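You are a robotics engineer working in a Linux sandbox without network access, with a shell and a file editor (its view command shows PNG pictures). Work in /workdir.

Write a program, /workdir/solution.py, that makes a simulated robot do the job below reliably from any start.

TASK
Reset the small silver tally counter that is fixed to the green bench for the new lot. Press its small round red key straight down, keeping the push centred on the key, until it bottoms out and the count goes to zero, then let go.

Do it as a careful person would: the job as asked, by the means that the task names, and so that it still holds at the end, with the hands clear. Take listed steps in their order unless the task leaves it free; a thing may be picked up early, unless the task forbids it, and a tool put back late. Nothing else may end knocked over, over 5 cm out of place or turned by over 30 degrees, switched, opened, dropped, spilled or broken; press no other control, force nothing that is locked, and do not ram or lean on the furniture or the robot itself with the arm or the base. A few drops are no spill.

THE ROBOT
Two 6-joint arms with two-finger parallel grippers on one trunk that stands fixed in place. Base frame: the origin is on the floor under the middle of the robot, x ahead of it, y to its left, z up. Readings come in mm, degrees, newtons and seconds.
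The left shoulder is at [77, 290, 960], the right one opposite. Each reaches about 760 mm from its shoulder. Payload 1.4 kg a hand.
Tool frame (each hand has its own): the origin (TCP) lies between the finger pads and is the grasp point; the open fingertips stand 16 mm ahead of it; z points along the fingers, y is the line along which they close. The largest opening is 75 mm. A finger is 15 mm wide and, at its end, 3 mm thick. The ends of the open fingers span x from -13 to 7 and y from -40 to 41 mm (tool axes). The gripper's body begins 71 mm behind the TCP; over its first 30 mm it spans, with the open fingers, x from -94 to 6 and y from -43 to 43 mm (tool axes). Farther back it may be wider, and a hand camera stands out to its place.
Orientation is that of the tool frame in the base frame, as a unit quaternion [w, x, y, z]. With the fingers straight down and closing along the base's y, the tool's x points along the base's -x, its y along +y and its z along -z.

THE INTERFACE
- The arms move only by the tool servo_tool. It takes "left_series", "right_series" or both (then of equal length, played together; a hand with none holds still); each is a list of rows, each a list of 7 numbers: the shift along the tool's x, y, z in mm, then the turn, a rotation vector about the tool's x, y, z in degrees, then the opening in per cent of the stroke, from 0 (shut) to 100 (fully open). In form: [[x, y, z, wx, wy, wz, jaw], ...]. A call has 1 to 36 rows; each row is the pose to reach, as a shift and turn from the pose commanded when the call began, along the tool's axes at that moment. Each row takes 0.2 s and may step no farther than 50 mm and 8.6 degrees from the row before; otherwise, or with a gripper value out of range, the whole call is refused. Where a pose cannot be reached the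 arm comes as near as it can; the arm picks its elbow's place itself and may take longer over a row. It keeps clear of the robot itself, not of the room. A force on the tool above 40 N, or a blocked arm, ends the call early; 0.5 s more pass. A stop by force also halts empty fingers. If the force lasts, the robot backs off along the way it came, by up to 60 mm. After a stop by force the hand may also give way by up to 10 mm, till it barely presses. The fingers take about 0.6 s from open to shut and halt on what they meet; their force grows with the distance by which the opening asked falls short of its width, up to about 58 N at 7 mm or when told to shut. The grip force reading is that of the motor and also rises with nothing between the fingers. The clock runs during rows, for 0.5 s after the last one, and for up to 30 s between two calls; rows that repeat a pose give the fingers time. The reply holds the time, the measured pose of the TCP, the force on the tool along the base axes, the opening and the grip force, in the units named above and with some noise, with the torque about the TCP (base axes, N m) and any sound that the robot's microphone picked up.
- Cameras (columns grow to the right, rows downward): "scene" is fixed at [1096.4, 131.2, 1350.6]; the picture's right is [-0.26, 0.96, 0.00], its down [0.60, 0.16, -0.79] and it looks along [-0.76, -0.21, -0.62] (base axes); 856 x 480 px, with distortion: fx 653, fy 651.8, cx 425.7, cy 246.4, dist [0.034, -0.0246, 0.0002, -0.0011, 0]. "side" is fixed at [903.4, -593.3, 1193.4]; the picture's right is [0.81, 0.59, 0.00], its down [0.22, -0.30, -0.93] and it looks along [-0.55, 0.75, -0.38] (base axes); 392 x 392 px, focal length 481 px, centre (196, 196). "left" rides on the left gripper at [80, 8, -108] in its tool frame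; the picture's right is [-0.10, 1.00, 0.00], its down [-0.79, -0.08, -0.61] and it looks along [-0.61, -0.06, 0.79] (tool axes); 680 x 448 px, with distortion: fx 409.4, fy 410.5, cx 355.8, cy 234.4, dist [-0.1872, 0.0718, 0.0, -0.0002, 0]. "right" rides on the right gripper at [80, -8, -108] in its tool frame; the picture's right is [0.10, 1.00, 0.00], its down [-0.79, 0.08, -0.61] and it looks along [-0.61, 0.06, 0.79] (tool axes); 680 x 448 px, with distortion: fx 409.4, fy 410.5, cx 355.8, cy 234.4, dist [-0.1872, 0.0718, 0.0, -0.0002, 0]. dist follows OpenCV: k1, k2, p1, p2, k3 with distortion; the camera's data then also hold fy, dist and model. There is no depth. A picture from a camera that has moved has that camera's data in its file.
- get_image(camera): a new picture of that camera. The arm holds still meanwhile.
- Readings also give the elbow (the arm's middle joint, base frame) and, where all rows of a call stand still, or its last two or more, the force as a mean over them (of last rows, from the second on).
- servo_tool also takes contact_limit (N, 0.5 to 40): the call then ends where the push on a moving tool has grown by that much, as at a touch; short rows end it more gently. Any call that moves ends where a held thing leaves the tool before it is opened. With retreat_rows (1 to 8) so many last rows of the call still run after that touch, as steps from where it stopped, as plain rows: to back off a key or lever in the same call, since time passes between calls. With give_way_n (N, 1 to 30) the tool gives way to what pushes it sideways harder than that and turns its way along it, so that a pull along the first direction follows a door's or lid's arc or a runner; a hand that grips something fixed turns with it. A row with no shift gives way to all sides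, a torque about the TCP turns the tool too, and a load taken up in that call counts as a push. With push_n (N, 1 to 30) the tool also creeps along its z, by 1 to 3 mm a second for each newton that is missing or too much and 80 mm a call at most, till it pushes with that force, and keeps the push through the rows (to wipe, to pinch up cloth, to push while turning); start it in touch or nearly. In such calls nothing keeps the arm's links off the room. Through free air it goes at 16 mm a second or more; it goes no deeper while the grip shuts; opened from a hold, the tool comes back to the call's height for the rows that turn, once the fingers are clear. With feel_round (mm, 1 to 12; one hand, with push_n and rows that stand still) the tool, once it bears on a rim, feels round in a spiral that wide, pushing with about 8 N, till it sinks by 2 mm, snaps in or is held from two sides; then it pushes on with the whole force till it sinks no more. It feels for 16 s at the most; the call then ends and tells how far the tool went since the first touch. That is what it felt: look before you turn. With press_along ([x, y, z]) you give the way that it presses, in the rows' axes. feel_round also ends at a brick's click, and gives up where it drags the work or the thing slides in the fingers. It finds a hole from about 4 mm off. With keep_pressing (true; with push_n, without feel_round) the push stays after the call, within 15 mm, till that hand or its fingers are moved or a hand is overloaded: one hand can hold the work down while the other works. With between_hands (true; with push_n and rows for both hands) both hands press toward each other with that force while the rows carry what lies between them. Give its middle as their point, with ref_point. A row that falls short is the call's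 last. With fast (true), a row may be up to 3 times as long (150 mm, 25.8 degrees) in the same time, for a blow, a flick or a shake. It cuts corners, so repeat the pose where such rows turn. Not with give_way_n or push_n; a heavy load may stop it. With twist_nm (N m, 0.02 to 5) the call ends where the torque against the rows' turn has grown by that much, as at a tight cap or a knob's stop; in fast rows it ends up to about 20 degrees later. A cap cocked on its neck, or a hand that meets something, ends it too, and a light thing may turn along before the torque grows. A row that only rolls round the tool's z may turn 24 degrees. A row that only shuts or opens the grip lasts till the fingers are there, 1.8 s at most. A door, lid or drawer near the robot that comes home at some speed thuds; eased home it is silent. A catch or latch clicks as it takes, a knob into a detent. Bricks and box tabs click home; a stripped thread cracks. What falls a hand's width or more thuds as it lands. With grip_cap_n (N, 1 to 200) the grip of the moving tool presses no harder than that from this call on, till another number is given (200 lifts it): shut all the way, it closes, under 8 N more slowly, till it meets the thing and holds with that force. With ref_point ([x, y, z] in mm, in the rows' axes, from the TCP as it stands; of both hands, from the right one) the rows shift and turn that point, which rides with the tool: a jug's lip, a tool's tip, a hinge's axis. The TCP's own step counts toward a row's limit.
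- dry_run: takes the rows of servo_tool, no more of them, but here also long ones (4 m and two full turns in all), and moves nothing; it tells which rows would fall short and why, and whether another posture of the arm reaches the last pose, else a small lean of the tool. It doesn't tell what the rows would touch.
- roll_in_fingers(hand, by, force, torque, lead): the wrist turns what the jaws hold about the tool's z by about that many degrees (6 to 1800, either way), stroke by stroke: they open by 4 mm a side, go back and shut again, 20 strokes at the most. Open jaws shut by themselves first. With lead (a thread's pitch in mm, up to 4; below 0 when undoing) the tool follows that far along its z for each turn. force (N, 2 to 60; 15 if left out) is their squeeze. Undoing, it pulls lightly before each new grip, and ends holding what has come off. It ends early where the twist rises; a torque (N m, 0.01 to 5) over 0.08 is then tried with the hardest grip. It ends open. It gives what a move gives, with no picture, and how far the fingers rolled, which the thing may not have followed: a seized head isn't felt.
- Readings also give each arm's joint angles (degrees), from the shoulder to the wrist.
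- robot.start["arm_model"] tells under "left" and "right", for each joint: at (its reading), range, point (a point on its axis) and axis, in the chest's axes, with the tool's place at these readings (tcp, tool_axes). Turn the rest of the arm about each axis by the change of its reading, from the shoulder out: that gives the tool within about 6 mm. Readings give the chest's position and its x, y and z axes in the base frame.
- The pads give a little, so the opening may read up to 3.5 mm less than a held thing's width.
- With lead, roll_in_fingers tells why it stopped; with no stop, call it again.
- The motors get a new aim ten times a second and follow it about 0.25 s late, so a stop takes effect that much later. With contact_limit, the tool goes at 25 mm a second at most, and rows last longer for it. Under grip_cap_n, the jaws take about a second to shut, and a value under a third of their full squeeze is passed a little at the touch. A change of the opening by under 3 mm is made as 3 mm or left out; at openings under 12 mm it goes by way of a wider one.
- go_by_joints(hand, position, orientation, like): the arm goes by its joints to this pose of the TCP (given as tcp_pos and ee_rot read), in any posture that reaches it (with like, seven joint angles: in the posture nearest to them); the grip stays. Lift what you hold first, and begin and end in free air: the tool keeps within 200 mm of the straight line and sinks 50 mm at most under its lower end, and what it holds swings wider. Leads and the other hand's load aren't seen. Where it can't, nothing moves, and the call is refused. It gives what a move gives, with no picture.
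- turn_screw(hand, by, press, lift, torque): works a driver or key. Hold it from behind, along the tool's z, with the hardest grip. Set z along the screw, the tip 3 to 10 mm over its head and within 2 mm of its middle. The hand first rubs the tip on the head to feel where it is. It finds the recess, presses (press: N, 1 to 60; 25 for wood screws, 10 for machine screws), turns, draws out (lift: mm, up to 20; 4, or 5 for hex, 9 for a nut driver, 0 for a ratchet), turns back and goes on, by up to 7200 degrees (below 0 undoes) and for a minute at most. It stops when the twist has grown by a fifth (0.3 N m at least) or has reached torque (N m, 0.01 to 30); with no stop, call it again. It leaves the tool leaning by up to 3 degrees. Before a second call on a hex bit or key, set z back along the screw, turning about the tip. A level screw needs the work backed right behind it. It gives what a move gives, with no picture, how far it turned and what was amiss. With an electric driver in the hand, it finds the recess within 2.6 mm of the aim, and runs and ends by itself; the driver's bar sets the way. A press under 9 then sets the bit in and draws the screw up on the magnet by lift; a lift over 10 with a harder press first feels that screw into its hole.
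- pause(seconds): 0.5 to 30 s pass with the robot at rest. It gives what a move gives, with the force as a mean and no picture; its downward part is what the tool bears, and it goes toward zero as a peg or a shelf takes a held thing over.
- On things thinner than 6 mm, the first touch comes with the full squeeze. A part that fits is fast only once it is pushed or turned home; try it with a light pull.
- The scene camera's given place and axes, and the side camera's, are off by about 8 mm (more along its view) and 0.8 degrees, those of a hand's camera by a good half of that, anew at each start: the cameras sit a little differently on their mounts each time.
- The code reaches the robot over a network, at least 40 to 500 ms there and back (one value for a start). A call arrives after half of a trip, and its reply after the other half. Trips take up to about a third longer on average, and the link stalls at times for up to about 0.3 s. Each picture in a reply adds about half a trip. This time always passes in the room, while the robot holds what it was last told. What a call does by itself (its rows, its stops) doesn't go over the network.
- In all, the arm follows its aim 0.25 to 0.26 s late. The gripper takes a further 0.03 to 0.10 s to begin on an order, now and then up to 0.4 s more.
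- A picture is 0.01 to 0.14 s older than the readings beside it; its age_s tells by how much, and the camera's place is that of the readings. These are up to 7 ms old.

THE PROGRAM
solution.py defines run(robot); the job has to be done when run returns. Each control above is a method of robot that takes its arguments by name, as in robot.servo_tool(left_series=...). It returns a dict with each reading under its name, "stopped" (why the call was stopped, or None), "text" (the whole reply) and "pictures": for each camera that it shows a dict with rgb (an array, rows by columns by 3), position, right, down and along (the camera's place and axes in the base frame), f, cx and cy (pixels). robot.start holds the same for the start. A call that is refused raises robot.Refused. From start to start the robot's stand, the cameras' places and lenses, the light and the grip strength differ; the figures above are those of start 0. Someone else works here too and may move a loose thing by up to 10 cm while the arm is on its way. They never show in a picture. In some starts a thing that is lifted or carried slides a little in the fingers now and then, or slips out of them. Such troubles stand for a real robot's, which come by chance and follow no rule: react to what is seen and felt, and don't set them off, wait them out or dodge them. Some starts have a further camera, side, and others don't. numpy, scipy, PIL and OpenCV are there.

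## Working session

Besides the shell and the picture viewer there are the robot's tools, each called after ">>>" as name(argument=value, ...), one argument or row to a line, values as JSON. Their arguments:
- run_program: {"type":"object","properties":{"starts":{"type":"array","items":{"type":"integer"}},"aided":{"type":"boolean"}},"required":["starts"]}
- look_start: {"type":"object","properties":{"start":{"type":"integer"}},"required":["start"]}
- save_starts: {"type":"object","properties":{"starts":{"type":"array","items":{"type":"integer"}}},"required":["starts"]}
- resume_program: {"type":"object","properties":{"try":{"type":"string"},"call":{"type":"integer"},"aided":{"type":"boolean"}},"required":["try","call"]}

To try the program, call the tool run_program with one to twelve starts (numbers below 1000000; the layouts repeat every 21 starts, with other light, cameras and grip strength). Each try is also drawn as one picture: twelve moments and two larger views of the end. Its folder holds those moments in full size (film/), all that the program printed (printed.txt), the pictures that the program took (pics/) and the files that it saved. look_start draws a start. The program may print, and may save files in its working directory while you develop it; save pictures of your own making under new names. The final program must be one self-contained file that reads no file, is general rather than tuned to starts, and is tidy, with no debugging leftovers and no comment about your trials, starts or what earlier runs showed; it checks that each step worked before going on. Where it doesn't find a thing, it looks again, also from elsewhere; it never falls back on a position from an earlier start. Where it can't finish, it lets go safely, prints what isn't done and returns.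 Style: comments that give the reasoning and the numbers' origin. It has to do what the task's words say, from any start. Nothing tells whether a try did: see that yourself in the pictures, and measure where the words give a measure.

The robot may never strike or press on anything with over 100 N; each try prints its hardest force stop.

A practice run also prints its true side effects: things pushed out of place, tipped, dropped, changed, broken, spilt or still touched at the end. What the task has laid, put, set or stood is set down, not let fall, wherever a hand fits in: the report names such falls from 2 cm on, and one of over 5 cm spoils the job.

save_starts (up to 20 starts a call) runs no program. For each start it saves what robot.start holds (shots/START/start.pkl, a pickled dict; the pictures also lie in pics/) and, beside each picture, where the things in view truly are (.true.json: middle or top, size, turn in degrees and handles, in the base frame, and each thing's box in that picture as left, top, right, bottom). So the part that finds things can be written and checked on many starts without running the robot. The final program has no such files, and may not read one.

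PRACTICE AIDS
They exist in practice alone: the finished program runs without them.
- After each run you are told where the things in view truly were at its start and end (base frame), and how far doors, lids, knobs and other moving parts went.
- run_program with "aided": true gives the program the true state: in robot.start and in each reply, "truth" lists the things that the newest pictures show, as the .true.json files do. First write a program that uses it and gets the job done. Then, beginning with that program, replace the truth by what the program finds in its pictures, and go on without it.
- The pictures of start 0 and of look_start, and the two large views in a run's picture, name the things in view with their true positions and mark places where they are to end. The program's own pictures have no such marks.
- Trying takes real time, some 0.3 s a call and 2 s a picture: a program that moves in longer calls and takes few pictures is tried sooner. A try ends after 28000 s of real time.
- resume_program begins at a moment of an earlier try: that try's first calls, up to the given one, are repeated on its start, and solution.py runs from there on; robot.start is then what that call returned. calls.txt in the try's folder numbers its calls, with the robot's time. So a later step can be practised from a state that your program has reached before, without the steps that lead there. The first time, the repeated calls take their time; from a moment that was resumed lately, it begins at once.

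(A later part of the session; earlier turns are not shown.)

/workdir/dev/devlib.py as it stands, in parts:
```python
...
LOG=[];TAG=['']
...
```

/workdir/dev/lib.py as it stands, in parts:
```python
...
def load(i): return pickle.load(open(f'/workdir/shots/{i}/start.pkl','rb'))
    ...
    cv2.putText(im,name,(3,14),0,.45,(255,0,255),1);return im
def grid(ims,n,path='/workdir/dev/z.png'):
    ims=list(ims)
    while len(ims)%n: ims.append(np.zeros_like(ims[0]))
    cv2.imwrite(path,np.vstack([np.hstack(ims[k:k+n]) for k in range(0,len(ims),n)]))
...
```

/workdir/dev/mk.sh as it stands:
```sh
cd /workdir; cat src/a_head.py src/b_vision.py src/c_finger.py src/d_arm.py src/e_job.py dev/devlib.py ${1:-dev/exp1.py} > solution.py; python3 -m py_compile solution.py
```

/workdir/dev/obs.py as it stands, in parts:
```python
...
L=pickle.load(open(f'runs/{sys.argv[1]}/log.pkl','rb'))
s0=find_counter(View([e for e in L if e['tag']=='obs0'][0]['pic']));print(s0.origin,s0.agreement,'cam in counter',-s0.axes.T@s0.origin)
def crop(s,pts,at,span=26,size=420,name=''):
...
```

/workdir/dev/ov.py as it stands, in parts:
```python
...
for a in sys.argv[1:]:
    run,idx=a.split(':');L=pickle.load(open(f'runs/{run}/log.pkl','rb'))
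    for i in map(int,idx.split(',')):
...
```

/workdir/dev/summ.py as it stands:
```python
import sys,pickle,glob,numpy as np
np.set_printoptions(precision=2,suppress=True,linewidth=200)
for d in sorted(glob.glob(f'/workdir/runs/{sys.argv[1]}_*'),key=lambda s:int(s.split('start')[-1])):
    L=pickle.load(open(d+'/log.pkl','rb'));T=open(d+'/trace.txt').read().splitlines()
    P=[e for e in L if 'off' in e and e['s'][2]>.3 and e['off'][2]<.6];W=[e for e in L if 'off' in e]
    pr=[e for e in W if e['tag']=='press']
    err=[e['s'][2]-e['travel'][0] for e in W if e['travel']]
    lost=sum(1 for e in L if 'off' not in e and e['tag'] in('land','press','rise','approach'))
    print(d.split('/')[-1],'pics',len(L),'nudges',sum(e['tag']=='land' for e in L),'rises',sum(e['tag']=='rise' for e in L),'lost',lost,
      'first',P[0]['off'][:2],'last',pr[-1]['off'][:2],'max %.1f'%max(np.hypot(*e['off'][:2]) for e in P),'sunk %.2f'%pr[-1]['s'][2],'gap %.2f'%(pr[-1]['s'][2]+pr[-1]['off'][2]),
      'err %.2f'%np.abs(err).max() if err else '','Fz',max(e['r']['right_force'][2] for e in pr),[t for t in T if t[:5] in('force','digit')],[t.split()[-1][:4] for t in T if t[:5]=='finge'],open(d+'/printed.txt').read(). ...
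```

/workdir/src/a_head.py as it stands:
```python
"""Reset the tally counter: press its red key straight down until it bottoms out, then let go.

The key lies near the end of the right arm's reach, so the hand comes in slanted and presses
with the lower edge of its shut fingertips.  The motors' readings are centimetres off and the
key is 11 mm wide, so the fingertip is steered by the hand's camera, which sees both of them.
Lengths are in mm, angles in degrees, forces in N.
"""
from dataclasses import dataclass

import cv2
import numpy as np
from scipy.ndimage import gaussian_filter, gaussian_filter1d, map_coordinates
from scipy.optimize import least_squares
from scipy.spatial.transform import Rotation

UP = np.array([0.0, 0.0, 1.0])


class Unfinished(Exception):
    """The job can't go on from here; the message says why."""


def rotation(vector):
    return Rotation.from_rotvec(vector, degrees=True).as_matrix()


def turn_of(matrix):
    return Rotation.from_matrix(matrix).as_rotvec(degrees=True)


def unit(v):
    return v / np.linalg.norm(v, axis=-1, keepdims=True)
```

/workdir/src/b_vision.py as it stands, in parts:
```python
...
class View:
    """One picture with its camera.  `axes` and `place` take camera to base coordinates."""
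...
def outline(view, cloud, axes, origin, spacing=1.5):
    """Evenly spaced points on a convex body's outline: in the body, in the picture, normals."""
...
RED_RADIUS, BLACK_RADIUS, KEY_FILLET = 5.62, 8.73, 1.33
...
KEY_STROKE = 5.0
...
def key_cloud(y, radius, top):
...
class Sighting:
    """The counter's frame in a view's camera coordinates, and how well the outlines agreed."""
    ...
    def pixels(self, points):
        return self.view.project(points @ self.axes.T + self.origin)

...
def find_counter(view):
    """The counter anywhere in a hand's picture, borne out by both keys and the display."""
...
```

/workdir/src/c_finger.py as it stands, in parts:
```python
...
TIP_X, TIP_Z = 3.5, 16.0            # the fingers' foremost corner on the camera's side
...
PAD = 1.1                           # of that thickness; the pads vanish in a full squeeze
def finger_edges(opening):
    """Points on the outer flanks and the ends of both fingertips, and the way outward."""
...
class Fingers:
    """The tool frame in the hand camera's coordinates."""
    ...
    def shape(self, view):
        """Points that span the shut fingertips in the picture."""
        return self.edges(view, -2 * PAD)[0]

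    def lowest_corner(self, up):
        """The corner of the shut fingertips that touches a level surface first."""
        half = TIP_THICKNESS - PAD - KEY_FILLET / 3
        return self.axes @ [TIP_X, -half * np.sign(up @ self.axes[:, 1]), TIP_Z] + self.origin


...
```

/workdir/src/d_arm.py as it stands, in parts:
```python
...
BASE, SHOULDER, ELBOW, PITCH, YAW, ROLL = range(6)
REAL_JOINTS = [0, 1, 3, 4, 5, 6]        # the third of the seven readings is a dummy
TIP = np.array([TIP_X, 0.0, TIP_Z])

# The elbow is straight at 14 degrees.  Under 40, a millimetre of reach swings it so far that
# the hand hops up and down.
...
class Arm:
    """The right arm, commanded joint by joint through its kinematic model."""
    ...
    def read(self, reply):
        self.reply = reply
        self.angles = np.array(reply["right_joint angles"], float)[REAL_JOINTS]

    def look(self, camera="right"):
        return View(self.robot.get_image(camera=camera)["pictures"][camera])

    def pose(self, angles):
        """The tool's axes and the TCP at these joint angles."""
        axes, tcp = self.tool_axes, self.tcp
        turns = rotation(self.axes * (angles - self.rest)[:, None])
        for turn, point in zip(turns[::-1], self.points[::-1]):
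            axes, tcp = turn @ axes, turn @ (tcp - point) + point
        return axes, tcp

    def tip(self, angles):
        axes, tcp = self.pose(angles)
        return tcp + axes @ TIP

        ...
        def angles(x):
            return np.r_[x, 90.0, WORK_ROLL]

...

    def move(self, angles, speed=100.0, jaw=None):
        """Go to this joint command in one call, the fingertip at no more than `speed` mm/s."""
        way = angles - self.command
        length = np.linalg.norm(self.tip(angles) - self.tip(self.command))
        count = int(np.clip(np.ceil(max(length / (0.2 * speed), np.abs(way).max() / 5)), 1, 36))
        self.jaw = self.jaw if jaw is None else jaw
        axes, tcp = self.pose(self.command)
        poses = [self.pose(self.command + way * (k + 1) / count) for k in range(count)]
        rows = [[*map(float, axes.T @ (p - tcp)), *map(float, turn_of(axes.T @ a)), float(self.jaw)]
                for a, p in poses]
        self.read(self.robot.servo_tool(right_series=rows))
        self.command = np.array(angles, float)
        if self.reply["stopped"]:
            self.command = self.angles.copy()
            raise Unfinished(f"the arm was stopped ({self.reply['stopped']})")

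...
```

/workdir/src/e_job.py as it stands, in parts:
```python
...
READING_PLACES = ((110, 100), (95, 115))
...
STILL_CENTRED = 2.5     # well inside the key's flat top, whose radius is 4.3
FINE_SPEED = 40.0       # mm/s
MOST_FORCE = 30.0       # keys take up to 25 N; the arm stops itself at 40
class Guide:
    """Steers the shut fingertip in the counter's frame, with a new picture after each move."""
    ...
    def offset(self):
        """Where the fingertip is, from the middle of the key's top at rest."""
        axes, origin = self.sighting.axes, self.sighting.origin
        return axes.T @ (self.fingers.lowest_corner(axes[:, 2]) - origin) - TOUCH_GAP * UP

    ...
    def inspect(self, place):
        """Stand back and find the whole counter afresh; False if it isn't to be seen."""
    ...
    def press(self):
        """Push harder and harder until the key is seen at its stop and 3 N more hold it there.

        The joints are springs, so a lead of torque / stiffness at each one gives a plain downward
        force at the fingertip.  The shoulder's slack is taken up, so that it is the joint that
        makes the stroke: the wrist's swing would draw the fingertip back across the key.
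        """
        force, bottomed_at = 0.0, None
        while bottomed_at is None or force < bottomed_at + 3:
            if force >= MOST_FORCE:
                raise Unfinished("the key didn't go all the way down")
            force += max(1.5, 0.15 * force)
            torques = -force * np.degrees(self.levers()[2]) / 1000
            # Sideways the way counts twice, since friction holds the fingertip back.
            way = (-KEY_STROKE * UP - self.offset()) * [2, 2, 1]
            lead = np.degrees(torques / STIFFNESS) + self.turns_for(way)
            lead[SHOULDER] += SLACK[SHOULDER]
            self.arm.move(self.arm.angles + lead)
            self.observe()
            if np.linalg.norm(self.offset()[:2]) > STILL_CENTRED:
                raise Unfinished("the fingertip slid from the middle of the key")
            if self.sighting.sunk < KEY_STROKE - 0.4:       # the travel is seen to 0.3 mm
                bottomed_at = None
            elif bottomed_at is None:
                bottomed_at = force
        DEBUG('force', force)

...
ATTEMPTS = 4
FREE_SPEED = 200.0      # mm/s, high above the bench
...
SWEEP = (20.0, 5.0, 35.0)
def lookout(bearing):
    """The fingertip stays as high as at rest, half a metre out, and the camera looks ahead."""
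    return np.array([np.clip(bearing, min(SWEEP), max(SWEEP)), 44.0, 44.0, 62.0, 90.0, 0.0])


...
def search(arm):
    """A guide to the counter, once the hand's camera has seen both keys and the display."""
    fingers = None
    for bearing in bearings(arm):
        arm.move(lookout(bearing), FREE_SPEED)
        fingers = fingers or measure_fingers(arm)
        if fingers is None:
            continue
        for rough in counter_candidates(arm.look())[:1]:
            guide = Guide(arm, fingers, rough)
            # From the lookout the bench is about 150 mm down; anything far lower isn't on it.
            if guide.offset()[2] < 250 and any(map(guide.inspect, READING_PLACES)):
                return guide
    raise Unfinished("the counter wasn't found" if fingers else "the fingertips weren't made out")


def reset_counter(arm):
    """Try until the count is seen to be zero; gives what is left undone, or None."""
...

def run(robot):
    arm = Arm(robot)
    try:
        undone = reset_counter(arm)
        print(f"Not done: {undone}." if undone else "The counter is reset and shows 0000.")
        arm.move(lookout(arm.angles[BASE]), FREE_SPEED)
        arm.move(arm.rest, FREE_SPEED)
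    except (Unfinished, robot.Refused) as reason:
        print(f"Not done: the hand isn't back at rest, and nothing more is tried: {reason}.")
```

```bash
cd /workdir && python3 dev/summ.py 018; cat > dev/obs2.py <<'EOF'
import sys;sys.path.insert(0,'/workdir/dev')
from lib import *
def crop(s,pts,at,span=26,size=420,name=''):
    v=s.view;c=s.pixels(np.array(at,float));k=size/(span*v.focal[0]/s.origin[2]);h=size/2
    im=cv2.warpAffine((255*(v.rgb[:,:,::-1]/255)**.7).astype(np.uint8),np.array([[k,0,h-k*c[0]],[0,k,h-k*c[1]]]),(size,size),flags=cv2.INTER_CUBIC)
    for p in outline(v,key_cloud(0,RED_RADIUS,-s.sunk),s.axes,s.origin)[1]: cv2.circle(im,tuple(np.round((p-c)*k+h).astype(int)),1,(0,255,255),-1)
    for P,col in pts:
        for p in s.pixels(np.atleast_2d(P)): cv2.circle(im,tuple(np.round((p-c)*k+h).astype(int)),2,col,-1)
    cv2.putText(im,name,(3,14),0,.45,(255,0,255),1);return im
A=[];B=[]
for run in sys.argv[1:]:
    L=pickle.load(open(f'runs/{run}/log.pkl','rb'))
    s0=find_counter(View(L[0]['pic']));print(s0.agreement,'cam in counter',-s0.axes.T@s0.origin)
    idx=[i for i,e in enumerate(L) if e['tag']=='press']
    for i,out in ((idx[0]-2,A),(idx[-1],B)):
        e=L[i];sr=Sighting(View(e['pic']),*e['s']);F=Fingers(*e['F']);v=View(L[i+1]['pic'])
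        sl=Sighting(v,s0.axes,s0.origin,sr.sunk)
        toC=lambda P:(P@F.axes.T+F.origin-sr.origin)@sr.axes
        E=toC(finger_edges(-2*PAD)[0]);tip=(F.lowest_corner(sr.axes[:,2])-sr.origin)@sr.axes
        pts=[(E,(255,255,0)),(tip,(0,255,0)),(np.array([0,0,-sr.sunk]),(255,255,255))]
        out.append(crop(sl,pts,[0,0,0],name=f"{run} {tip.round(1)} {e['travel']}"))
grid(A+B,len(A))
EOF
python3 dev/obs2.py 018_start28 018_start10 018_start26
```

```text
018_start10 pics 31 nudges 6 rises 2 lost 0 first [0.42 0.44] last [0.24 0.4 ] max 0.6 sunk 5.20 gap -0.27 err 0.20 Fz 9.4 ['force 7.5', 'digits [3.05 2.86 2.87 2.93]'] ['0.73'] []
018_start26 pics 29 nudges 5 rises 2 lost 0 first [-0.67  0.48] last [-0.61  0.49] max 0.9 sunk 5.07 gap -0.47 err 0.15 Fz 10.1 ['force 7.5', 'digits [2.69 2.7  2.75 2.58]'] ['0.89'] []
018_start28 pics 31 nudges 7 rises 2 lost 0 first [1.52 0.56] last [0.89 0.32] max 1.6 sunk 5.09 gap -0.26 err 0.14 Fz 8.0 ['force 7.5', 'digits [2.98 2.61 2.33 2.97]'] ['0.89'] []
(1.0, 0.9777777777777777, 0.9846153846153847) cam in counter [-99.85 243.37 164.53]
(0.8857142857142857, 0.9534883720930233, 1.0) cam in counter [-95.55 256.54 151.9 ]
(0.9705882352941176, 0.9767441860465116, 1.0) cam in counter [-119.17  257.48  156.66]
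```

View /workdir/dev/z.png

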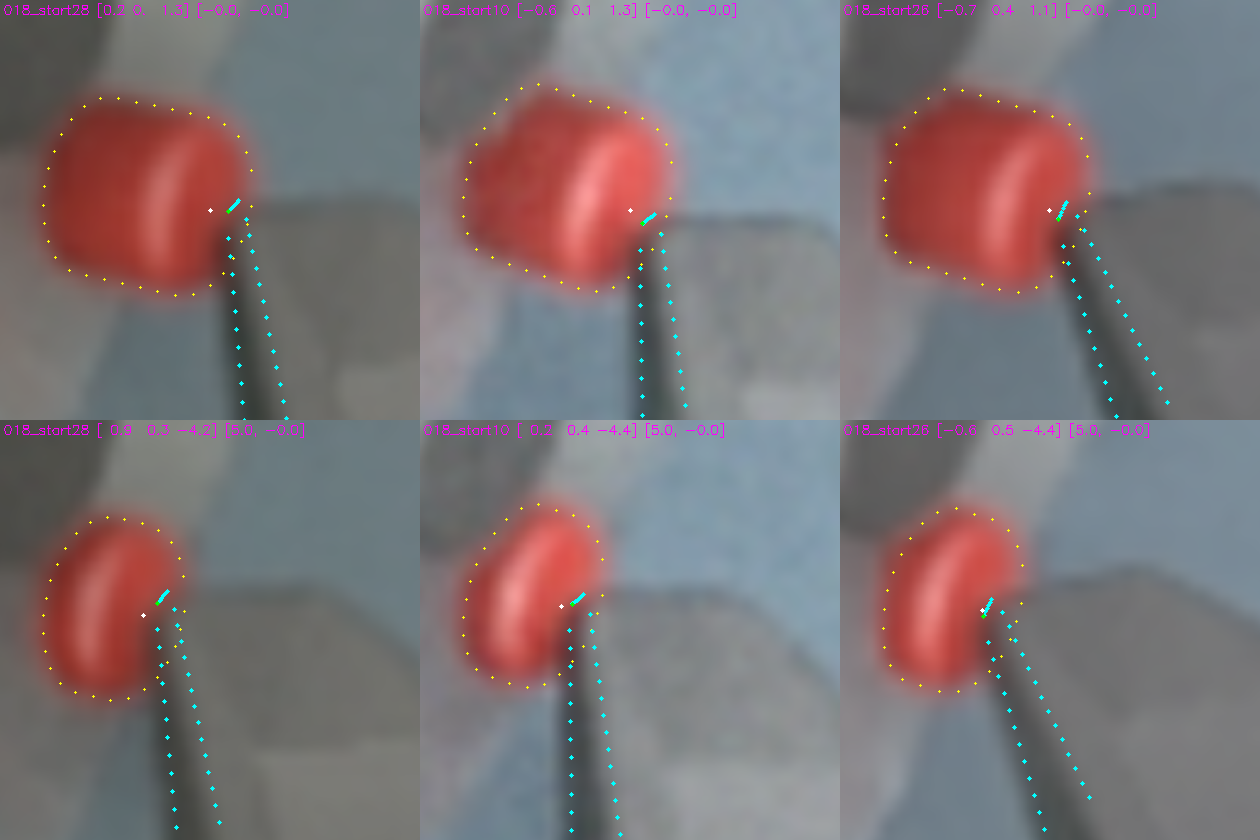

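```bash
cd /workdir && python3 - <<'EOF'
p='src/e_job.py';s=open(p).read()
def rep(a,b):
    global s
    assert s.count(a)==1,a
    s=s.replace(a,b)
rep('''        """Push harder and harder until the key is seen at its stop and 3 N more hold it there.
''','''        """Push harder and harder, until the key is down and 3 N more take it no deeper.
''')
rep('''        force, bottomed_at = 0.0, None
        while bottomed_at is None or force < bottomed_at + 3:
''','''        force, deepest, moved_at = 0.0, 0.0, 0.0
        while self.sighting.sunk < KEY_STROKE - 2 * TRAVEL_ERROR or force < moved_at + 3:
''')
rep('''            if self.sighting.sunk < KEY_STROKE - 0.4:       # the travel is seen to 0.3 mm
                bottomed_at = None
            elif bottomed_at is None:
                bottomed_at = force
''','''            if self.sighting.sunk > deepest + TRAVEL_ERROR:
                deepest, moved_at = self.sighting.sunk, force
''')
rep('''FINE_SPEED = 40.0 ''','''TRAVEL_ERROR = 0.3      # of the key's travel as seen: one pixel at the fingertip
FINE_SPEED = 40.0 ''')
rep('''        for rough in counter_candidates(arm.look())[:1]:
            guide = Guide(arm, fingers, rough)
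            # From the lookout the bench is about 150 mm down; anything far lower isn't on it.
            if guide.offset()[2] < 250 and any(map(guide.inspect, READING_PLACES)):
                return guide
''','''        for rough in counter_candidates(arm.look()):
            guide = Guide(arm, fingers, rough)
            # Go closer only to what is in reach and about at bench height, 150 mm further down.
            x, y, above = guide.offset()
            if np.hypot(x, y) < 320 and 50 < above < 250:
                if any(guide.inspect(place) for place in READING_PLACES):
                    return guide
                break
''')
i=s.index('def run(robot):')
s=s[:i]+'''def run(robot):
    arm = Arm(robot)
    undone = "the counter isn't known to be reset"
    try:
        undone = reset_counter(arm)
        arm.move(lookout(arm.angles[BASE]), FREE_SPEED)
        arm.move(arm.rest, FREE_SPEED)
    except (Unfinished, robot.Refused) as reason:
        print(f"The hand couldn't go back to rest: {reason}.")
    print(f"Not done: {undone}." if undone else "The counter is reset and shows 0000.")
'''
open(p,'w').write(s)
p='src/d_arm.py';s=open(p).read()
i=s.index('    def move(self');j=s.index('        self.read(self.robot.servo_tool')
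s=s[:i]+'''    def path(self, angles, count):
        """The tool's poses at equal steps from the present command to this one."""
        return [self.pose(between) for between in np.linspace(self.command, angles, count + 1)]

    def move(self, angles, speed=100.0, jaw=None):
        """Go to this joint command in one call, at no more than `speed` mm/s and 30 degrees/s."""
        poses = self.path(angles, 10)
        longest = max(max(np.linalg.norm(q - p) / speed, np.linalg.norm(turn_of(a.T @ b)) / 30)
                      for (a, p), (b, q) in zip(poses, poses[1:]))
        count = int(np.clip(np.ceil(10 * longest / ROW_TIME), 1, MOST_ROWS))
        self.jaw = self.jaw if jaw is None else jaw
        (axes, tcp), *poses = self.path(angles, count)
        rows = [np.r_[axes.T @ (p - tcp), turn_of(axes.T @ a), self.jaw].tolist() for a, p in poses]
'''+s[j:]
rep('''TIP = np.array([TIP_X, 0.0, TIP_Z])
''','''TIP = np.array([TIP_X, 0.0, TIP_Z])
ROW_TIME, MOST_ROWS = 0.2, 36           # given for servo_tool
''')
open(p,'w').write(s)
EOF
cat > dev/exp5.py <<'EOF'
_run=run
def run(robot):
    global counter_candidates,follow_counter,KEY_STROKE,SWEEP,ATTEMPTS,TRAVEL_ERROR
    import json
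    y=round(robot.start['right_tcp_pos'][1],1);mode=MODES.get(y);print('mode',mode,list(robot.start['pictures']))
    cc,fc=counter_candidates,follow_counter;n=[0]
    if mode=='noscene': counter_candidates=lambda v: [] if v.rgb.shape[1]==856 else cc(v)
    if mode=='sweep':
        def counter_candidates(v):
            if v.rgb.shape[1]!=680: return []
            n[0]+=1;return cc(v) if n[0]>1 else []
    if mode=='sweep2':
        def counter_candidates(v):
            if v.rgb.shape[1]!=680: return []
            n[0]+=1;return cc(v) if n[0]>2 else []
    if mode=='never': counter_candidates=lambda v: [];ATTEMPTS=2
    if mode=='lost':
        def follow_counter(*a):
            s=fc(*a)
            if s and s.sunk>1 and n[0]<3: n[0]+=1;return None
            return s
    if mode=='hard': TRAVEL_ERROR=-1;ATTEMPTS=1
    try: _run(robot)
    finally: pickle.dump(LOG,open('log.pkl','wb'))
EOF
python3 - <<'EOF'
import pickle
m={}
for n,mode in zip((34,35,36,37,38,39),('noscene','sweep','sweep2','never','lost','hard')):
    s=pickle.load(open(f'/workdir/shots/{n}/start.pkl','rb'));m[round(s['right_tcp_pos'][1],1)]=mode;print(n,mode,list(s['pictures']))
open('/workdir/dev/exp5.py','a').write(f'MODES={m}\n');print(m)
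EOF
sh dev/mk.sh dev/exp5.py
```

```text
34 noscene ['scene', 'right', 'left', 'side']
35 sweep ['scene', 'right', 'left', 'side']
36 sweep2 ['scene', 'right', 'left', 'side']
37 never ['scene', 'right', 'left', 'side']
38 lost ['scene', 'right', 'left', 'side']
39 hard ['scene', 'right', 'left', 'side']
{-155.2: 'noscene', -142.6: 'sweep', -142.1: 'sweep2', -174.2: 'never', -204.9: 'lost', -103.1: 'hard'}
```

>>> run_program(
  starts=[34,35,36,37,38,39],
  aided=true,
)

```text
start 34: the program ran to its end; ended at 50 s after 48 calls; force stops 0; side effects: none; picture: runs/019_start34/film.png
truly, at the start (base frame, mm): zero key middle [737.0, -34.0, 824.0], slid to -0.0 (shut 0.0, open 5.0)
truly, at the end (base frame, mm): zero key middle [737.0, -34.0, 824.0], slid to -0.0 (shut 0.0, open 5.0)
truly, parts that move: zero key slides from 0 (shut) to 5 (open) mm: -0 at the start, -0 to 5 on the way, -0 at the end; count key slides from 0 (shut) to 5 (open) mm: -0 at the start, -0 to -0 on the way, -0 at the end; top drawer slides from 0 (shut) to 380 (open) mm: 0 at the start, 0 to 0 on the way, 0 at the end; kitchen scale tare button slides from 0 (shut) to 2 (open) mm: -0 at the start, -0 to -0 on the way, -0 at the end; small spray bottle trigger turns from 0 (shut) to 20 (open) degrees: -0 at the start, -0 to -0 on the way, -0 at the end; middle drawer slides from 0 (shut) to 380 (open) mm: 0 at the start, 0 to 0 on the way, 0 at the end
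mode noscene ['scene', 'right', 'left', 'side']
The counter is reset and shows 0000.

start 35: the program ran to its end; ended at 68 s after 54 calls; force stops 0; side effects: none; picture: runs/019_start35/film.png
truly, at the start (base frame, mm): zero key middle [687.0, -34.0, 824.0], slid to -0.0 (shut 0.0, open 5.0); count key middle [687.0, -9.0, 824.0], slid to -0.0 (shut 0.0, open 5.0); top drawer middle [576.0, 225.0, 650.0], slid to 0.0 (shut 0.0, open 380.0)
truly, at the end (base frame, mm): zero key middle [687.0, -34.0, 824.0], slid to -0.0 (shut 0.0, open 5.0); count key middle [687.0, -9.0, 824.0], slid to -0.0 (shut 0.0, open 5.0); top drawer middle [576.0, 225.0, 650.0], slid to 0.0 (shut 0.0, open 380.0)
truly, parts that move: zero key slides from 0 (shut) to 5 (open) mm: -0 at the start, -0 to 5 on the way, -0 at the end; count key slides from 0 (shut) to 5 (open) mm: -0 at the start, -0 to -0 on the way, -0 at the end; top drawer slides from 0 (shut) to 380 (open) mm: 0 at the start, 0 to 0 on the way, 0 at the end; kitchen scale tare button slides from 0 (shut) to 2 (open) mm: -0 at the start, -0 to -0 on the way, -0 at the end; small spray bottle trigger turns from 0 (shut) to 20 (open) degrees: -0 at the start, -0 to -0 on the way, -0 at the end; middle drawer slides from 0 (shut) to 380 (open) mm: 0 at the start, 0 to 0 on the way, 0 at the end
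mode sweep ['scene', 'right', 'left', 'side']
The counter is reset and shows 0000.

start 36: the program ran to its end; ended at 63 s after 58 calls; force stops 0; side effects: none; picture: runs/019_start36/film.png
truly, at the start (base frame, mm): zero key middle [737.0, -34.0, 824.0], slid to -0.0 (shut 0.0, open 5.0)
truly, at the end (base frame, mm): zero key middle [737.0, -34.0, 824.0], slid to -0.0 (shut 0.0, open 5.0)
truly, parts that move: zero key slides from 0 (shut) to 5 (open) mm: -0 at the start, -0 to 5 on the way, -0 at the end; count key slides from 0 (shut) to 5 (open) mm: -0 at the start, -0 to -0 on the way, -0 at the end; top drawer slides from 0 (shut) to 380 (open) mm: 0 at the start, 0 to 0 on the way, 0 at the end; kitchen scale tare button slides from 0 (shut) to 2 (open) mm: -0 at the start, -0 to -0 on the way, -0 at the end; small spray bottle trigger turns from 0 (shut) to 20 (open) degrees: -0 at the start, -0 to -0 on the way, -0 at the end; middle drawer slides from 0 (shut) to 380 (open) mm: 0 at the start, 0 to 0 on the way, 0 at the end
mode sweep2 ['scene', 'right', 'left', 'side']
The counter is reset and shows 0000.

start 37: the program ran to its end; ended at 32 s after 40 calls; force stops 0; side effects: none; picture: runs/019_start37/film.png
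truly, at the start (base frame, mm): zero key middle [687.0, -34.0, 824.0], slid to -0.0 (shut 0.0, open 5.0); top drawer middle [576.0, 225.0, 650.0], slid to 0.0 (shut 0.0, open 380.0); count key middle [687.0, -9.0, 824.0], slid to -0.0 (shut 0.0, open 5.0)
truly, at the end (base frame, mm): zero key middle [687.0, -34.0, 824.0], slid to -0.0 (shut 0.0, open 5.0); top drawer middle [576.0, 225.0, 650.0], slid to 0.0 (shut 0.0, open 380.0); count key middle [687.0, -9.0, 824.0], slid to -0.0 (shut 0.0, open 5.0)
truly, parts that move: zero key slides from 0 (shut) to 5 (open) mm: -0 at the start, -0 to -0 on the way, -0 at the end; top drawer slides from 0 (shut) to 380 (open) mm: 0 at the start, 0 to 0 on the way, 0 at the end; count key slides from 0 (shut) to 5 (open) mm: -0 at the start, -0 to -0 on the way, -0 at the end
mode never ['scene', 'right', 'left', 'side']
An attempt failed: the counter wasn't found.
An attempt failed: the counter wasn't found.
Not done: the red key wasn't pressed home, so the counter isn't reset.

start 38: the program ran to its end; ended at 106 s after 106 calls; force stops 0; side effects: none; picture: runs/019_start38/film.png
truly, at the start (base frame, mm): zero key middle [687.0, -34.0, 824.0], slid to -0.0 (shut 0.0, open 5.0); hand brush middle [720.0, -310.0, 919.0], turned -87.0 degrees; count key middle [687.0, -9.0, 824.0], slid to -0.0 (shut 0.0, open 5.0); top drawer middle [576.0, 225.0, 650.0], slid to 0.0 (shut 0.0, open 380.0)
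truly, at the end (base frame, mm): zero key middle [687.0, -34.0, 824.0], slid to -0.0 (shut 0.0, open 5.0); hand brush middle [720.0, -310.0, 919.0], turned -87.0 degrees; count key middle [687.0, -9.0, 824.0], slid to -0.0 (shut 0.0, open 5.0); top drawer middle [576.0, 225.0, 650.0], slid to 0.0 (shut 0.0, open 380.0)
truly, parts that move: zero key slides from 0 (shut) to 5 (open) mm: -0 at the start, -0 to 5 on the way, -0 at the end; count key slides from 0 (shut) to 5 (open) mm: -0 at the start, -0 to -0 on the way, -0 at the end; top drawer slides from 0 (shut) to 380 (open) mm: 0 at the start, 0 to 0 on the way, 0 at the end; kitchen scale tare button slides from 0 (shut) to 2 (open) mm: -0 at the start, -0 to -0 on the way, -0 at the end; small spray bottle trigger turns from 0 (shut) to 20 (open) degrees: -0 at the start, -0 to -0 on the way, -0 at the end; middle drawer slides from 0 (shut) to 380 (open) mm: 0 at the start, 0 to 0 on the way, 0 at the end
mode lost ['scene', 'right', 'left', 'side']
An attempt failed: the counter was lost from view.
The counter is reset and shows 0000.

start 39: the program ran to its end; ended at 55 s after 63 calls; force stops 0; side effects: none; picture: runs/019_start39/film.png
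truly, at the start (base frame, mm): zero key middle [687.0, -34.0, 824.0], slid to -0.0 (shut 0.0, open 5.0); count key middle [687.0, -9.0, 824.0], slid to -0.0 (shut 0.0, open 5.0); top drawer middle [576.0, 225.0, 650.0], slid to 0.0 (shut 0.0, open 380.0)
truly, at the end (base frame, mm): zero key middle [687.0, -34.0, 824.0], slid to -0.0 (shut 0.0, open 5.0); count key middle [687.0, -9.0, 824.0], slid to -0.0 (shut 0.0, open 5.0); top drawer middle [576.0, 225.0, 650.0], slid to 0.0 (shut 0.0, open 380.0)
truly, parts that move: zero key slides from 0 (shut) to 5 (open) mm: -0 at the start, -0 to 5 on the way, -0 at the end; count key slides from 0 (shut) to 5 (open) mm: -0 at the start, -0 to -0 on the way, -0 at the end; top drawer slides from 0 (shut) to 380 (open) mm: 0 at the start, 0 to 0 on the way, 0 at the end; kitchen scale tare button slides from 0 (shut) to 2 (open) mm: -0 at the start, -0 to -0 on the way, -0 at the end; small spray bottle trigger turns from 0 (shut) to 20 (open) degrees: -0 at the start, -0 to -0 on the way, -0 at the end; middle drawer slides from 0 (shut) to 380 (open) mm: 0 at the start, 0 to 0 on the way, 0 at the end
mode hard ['scene', 'right', 'left', 'side']
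An attempt failed: the arm was stopped (stopped in row 2 (right hand): the arm was blocked (hand on something outside); the commanded pose is now the measured one).
Not done: the red key wasn't pressed home, so the counter isn't reset.
```

```bash
cd /workdir && ls && ls src dev runs && cat dev/mk.sh && cat runs/019_start39/trace.txt | tail -40
```

```text
__pycache__
dev
pics
runs
shots
solution.py
src
start0
dev:
an7.py
calib2.py
calib_counter.py
calib_finger.py
common.py
devlib.py
disp.py
exp1.py
exp2.py
exp3.py
exp4.py
exp5.py
fitk.py
geo.py
kin.py
lib.py
lost.py
mk.sh
obs.py
obs2.py
ov.py
plot.py
post.py
prof.py
reach.py
replay.py
replay2.py
sheet.py
sheet_a.png
sheet_b.png
sheet_c.png
stiff.py
summ.py
t1.py
test_digits.py
test_find.py
test_finger.py
test_scene.py
v2.png
v5.png
view.py
z.png
zf.png
zoom.py
zoom_right.png
zoom_scene.png
zoom_side.png

runs:
003_start4
004_start1
005_start1
006_start2
006_start5
007_start2
008_start2
009_start2
010_start2
011_start1
011_start2
012_start10
012_start11
012_start12
012_start13
012_start14
012_start15
012_start3
012_start4
012_start6
012_start7
012_start8
012_start9
013_start1
013_start10
013_start15
013_start7
014_start0
014_start12
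014_start13
014_start16
014_start18
014_start2
014_start3
014_start5
014_start8
014_start9
015_start11
015_start17
015_start19
015_start20
015_start21
015_start3
015_start5
015_start9
016_start20
016_start21
016_start22
016_start23
016_start24
016_start25
016_start26
016_start27
017_start21
017_start24
017_start28
017_start29
017_start30
017_start31
017_start32
017_start33
018_start10
018_start26
018_start28
019_start34
019_start35
019_start36
019_start37
019_start38
019_start39

src:
a_head.py
b_vision.py
c_finger.py
d_arm.py
e_job.py
cd /workdir; cat src/a_head.py src/b_vision.py src/c_finger.py src/d_arm.py src/e_job.py dev/devlib.py ${1:-dev/exp1.py} > solution.py; python3 -m py_compile solution.py
fingers [ 2.08 -4.78 -4.31 -0.67 -0.13 -0.44  0.11  0.11] 0.9313725490196079
5 <gene off [-81.86 -40.07  89.07] sunk -0.00 [-0.0, -0.0] agr [1. 1. 1.] el 36 rot [-1.6 -2.9  1.2] q [42.  66.  30.9 90. ] lead [-0.83 -0.07 -0.46  0.  ] Fz -0.8
6 appro off [-63.03 -32.45  59.87] sunk -0.00 [-0.0, -0.0] agr [1. 1. 1.] el 33 rot [-1.7 -2.9  1.4] q [47.7 63.1 27.3 89.9] lead [ 0.94 -0.98 -0.39  0.1 ] Fz -1.0
7 appro off [-26.4   -9.59  37.99] sunk 0.09 [-0.0, -0.0] agr [0.98 1.   1.  ] el 33 rot [-1.7 -2.8  1.4] q [62.4 40.9 34.1 90. ] lead [ 1.23 -1.23  0.89  0.1 ] Fz -2.1
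8 appro off [ 1.62  1.52 28.33] sunk 0.12 [-0.0, -0.0] agr [1. 1. 1.] el 30 rot [-1.7 -2.9  1.1] q [65.8 40.2 24.7 90. ] lead [ 1.94 -1.43  0.02  0.1 ] Fz 1.7
9 land off [ 6.45  0.71 17.89] sunk 0.08 [-0.0, -0.0] agr [1. 1. 1.] el 27 rot [-1.7 -3.   1. ] q [67.6 39.1 23.8 90.9] lead [ 1.08 -0.33 -0.16 -0.14] Fz 1.7
10 land off [ 1.93 -0.29 10.13] sunk 0.08 [-0.0, -0.0] agr [1.   0.94 1.  ] el 24 rot [-1.7 -3.   1. ] q [67.9 39.7 24.3 90.7] lead [ 1.1  -0.93  0.57 -0.18] Fz 0.4
11 land off [ 5.38  1.24 10.71] sunk 0.06 [-0.0, -0.0] agr [1.   0.97 1.  ] el 25 rot [-1.6 -3.   1. ] q [68.6 38.4 24.1 90.5] lead [ 0.72  0.37 -0.27 -0.1 ] Fz 1.0
12 land off [ 0.56 -0.49  4.35] sunk 0.01 [-0.0, -0.0] agr [1.   0.93 1.  ] el 23 rot [-1.6 -3.1  1.1] q [68.5 38.9 25.1 90.5] lead [-0.8  -0.13  0.21 -0.14] Fz -1.7
13 land off [1.29 0.69 5.14] sunk 0.04 [-0.0, -0.0] agr [1.   0.91 1.  ] el 23 rot [-1.6 -3.   1.1] q [68.7 39.  24.5 90.3] lead [ 0.79 -0.23  0.09 -0.05] Fz 1.2
14 land off [1.19 0.65 4.3 ] sunk -0.02 [-0.0, -0.0] agr [1.   0.93 1.  ] el 23 rot [-1.6 -3.   1. ] q [68.8 39.  24.5 90.3] lead [ 0.93 -0.23  0.19  0.06] Fz 2.0
15 land off [ 0.66  0.04 -0.38] sunk 0.09 [-0.0, -0.0] agr [1.  0.9 1. ] el 22 rot [-1.6 -3.1  1. ] q [69.8 37.6 25.6 90.4] lead [ 0.18  1.17 -0.65  0.06] Fz 0.4
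16 press off [ 1.2   0.28 -2.69] sunk 2.12 [2.0, -0.0] agr [1.   0.87 1.  ] el 21 rot [-1.6 -2.9  1.2] q [70.2 37.4 25.5 90.4] lead [1.8  0.64 1.51 0.22] Fz 2.9
17 press off [ 1.3   0.28 -5.14] sunk 4.43 [4.4, -0.0] agr [1.   0.87 1.  ] el 20 rot [-1.8 -2.8  1.1] q [70.8 36.5 26.1 90.4] lead [1.97 1.77 2.72 0.48] Fz 3.9
18 press off [ 1.15  0.25 -5.75] sunk 5.05 [5.0, -0.0] agr [1.   0.89 1.  ] el 20 rot [-1.8 -2.8  1. ] q [71.8 34.7 27.5 90.4] lead [2.01 3.11 3.49 0.7 ] Fz 5.5
19 press off [ 1.11  0.24 -5.84] sunk 5.04 [5.0, -0.0] agr [1.   0.89 1.  ] el 21 rot [-1.8 -2.7  1.1] q [72.7 32.7 29.  90.4] lead [2.78 3.74 4.6  0.98] Fz 7.3
20 press off [ 1.25  0.27 -5.92] sunk 5.03 [5.0, -0.0] agr [0.98 0.9  1.  ] el 21 rot [-1.8 -2.6  1.1] q [73.7 30.8 30.4 90.4] lead [3.38 4.07 5.94 1.26] Fz 9.4
21 press off [ 1.17  0.25 -5.96] sunk 5.06 [5.0, -0.0] agr [1.   0.91 1.  ] el 21 rot [-1.9 -2.5  1.1] q [74.3 29.4 31.4 90.1] lead [4.46 4.   7.68 1.82] Fz 10.0
22 press off [ 1.15  0.25 -5.98] sunk 5.07 [5.0, -0.0] agr [1.  0.9 1. ] el 21 rot [-2.  -2.3  1.2] q [74.4 29.3 31.7 90. ] lead [5.68 3.13 9.6  1.96] Fz 12.5
23 press off [ 1.12  0.27 -5.99] sunk 5.07 [5.0, -0.0] agr [1.   0.89 1.  ] el 21 rot [-2.1 -2.   1.3] q [74.1 30.3 31.2 89.6] lead [ 6.82  2.48 11.73  2.56] Fz 12.6
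24 press off [ 1.17  0.27 -6.04] sunk 5.04 [5.0, -0.0] agr [1.   0.91 1.  ] el 21 rot [-2.2 -1.9  1.1] q [74.5 29.5 31.6 89.3] lead [ 6.97  4.8  12.38  2.89] Fz 15.0
25 press off [ 1.14  0.27 -6.06] sunk 5.04 [5.0, -0.0] agr [1.   0.91 0.99] el 21 rot [-2.2 -1.7  1.4] q [75.3 28.1 32.7 89.2] lead [ 7.55  6.   13.53  3.15] Fz 18.3
26 press off [ 1.13  0.27 -6.09] sunk 5.04 [5.0, -0.0] agr [1.   0.91 0.99] el 22 rot [-2.3 -1.3  1.5] q [76.  27.2 33.5 89.1] lead [ 8.78  6.18 15.78  3.65] Fz 19.3
27 press off [ 1.15  0.26 -6.13] sunk 5.05 [5.0, -0.0] agr [1.   0.92 0.99] el 22 rot [-2.4 -1.2  1.3] q [76.  27.3 33.5 88.8] lead [10.77  5.96 18.84  4.44] Fz 22.8
```

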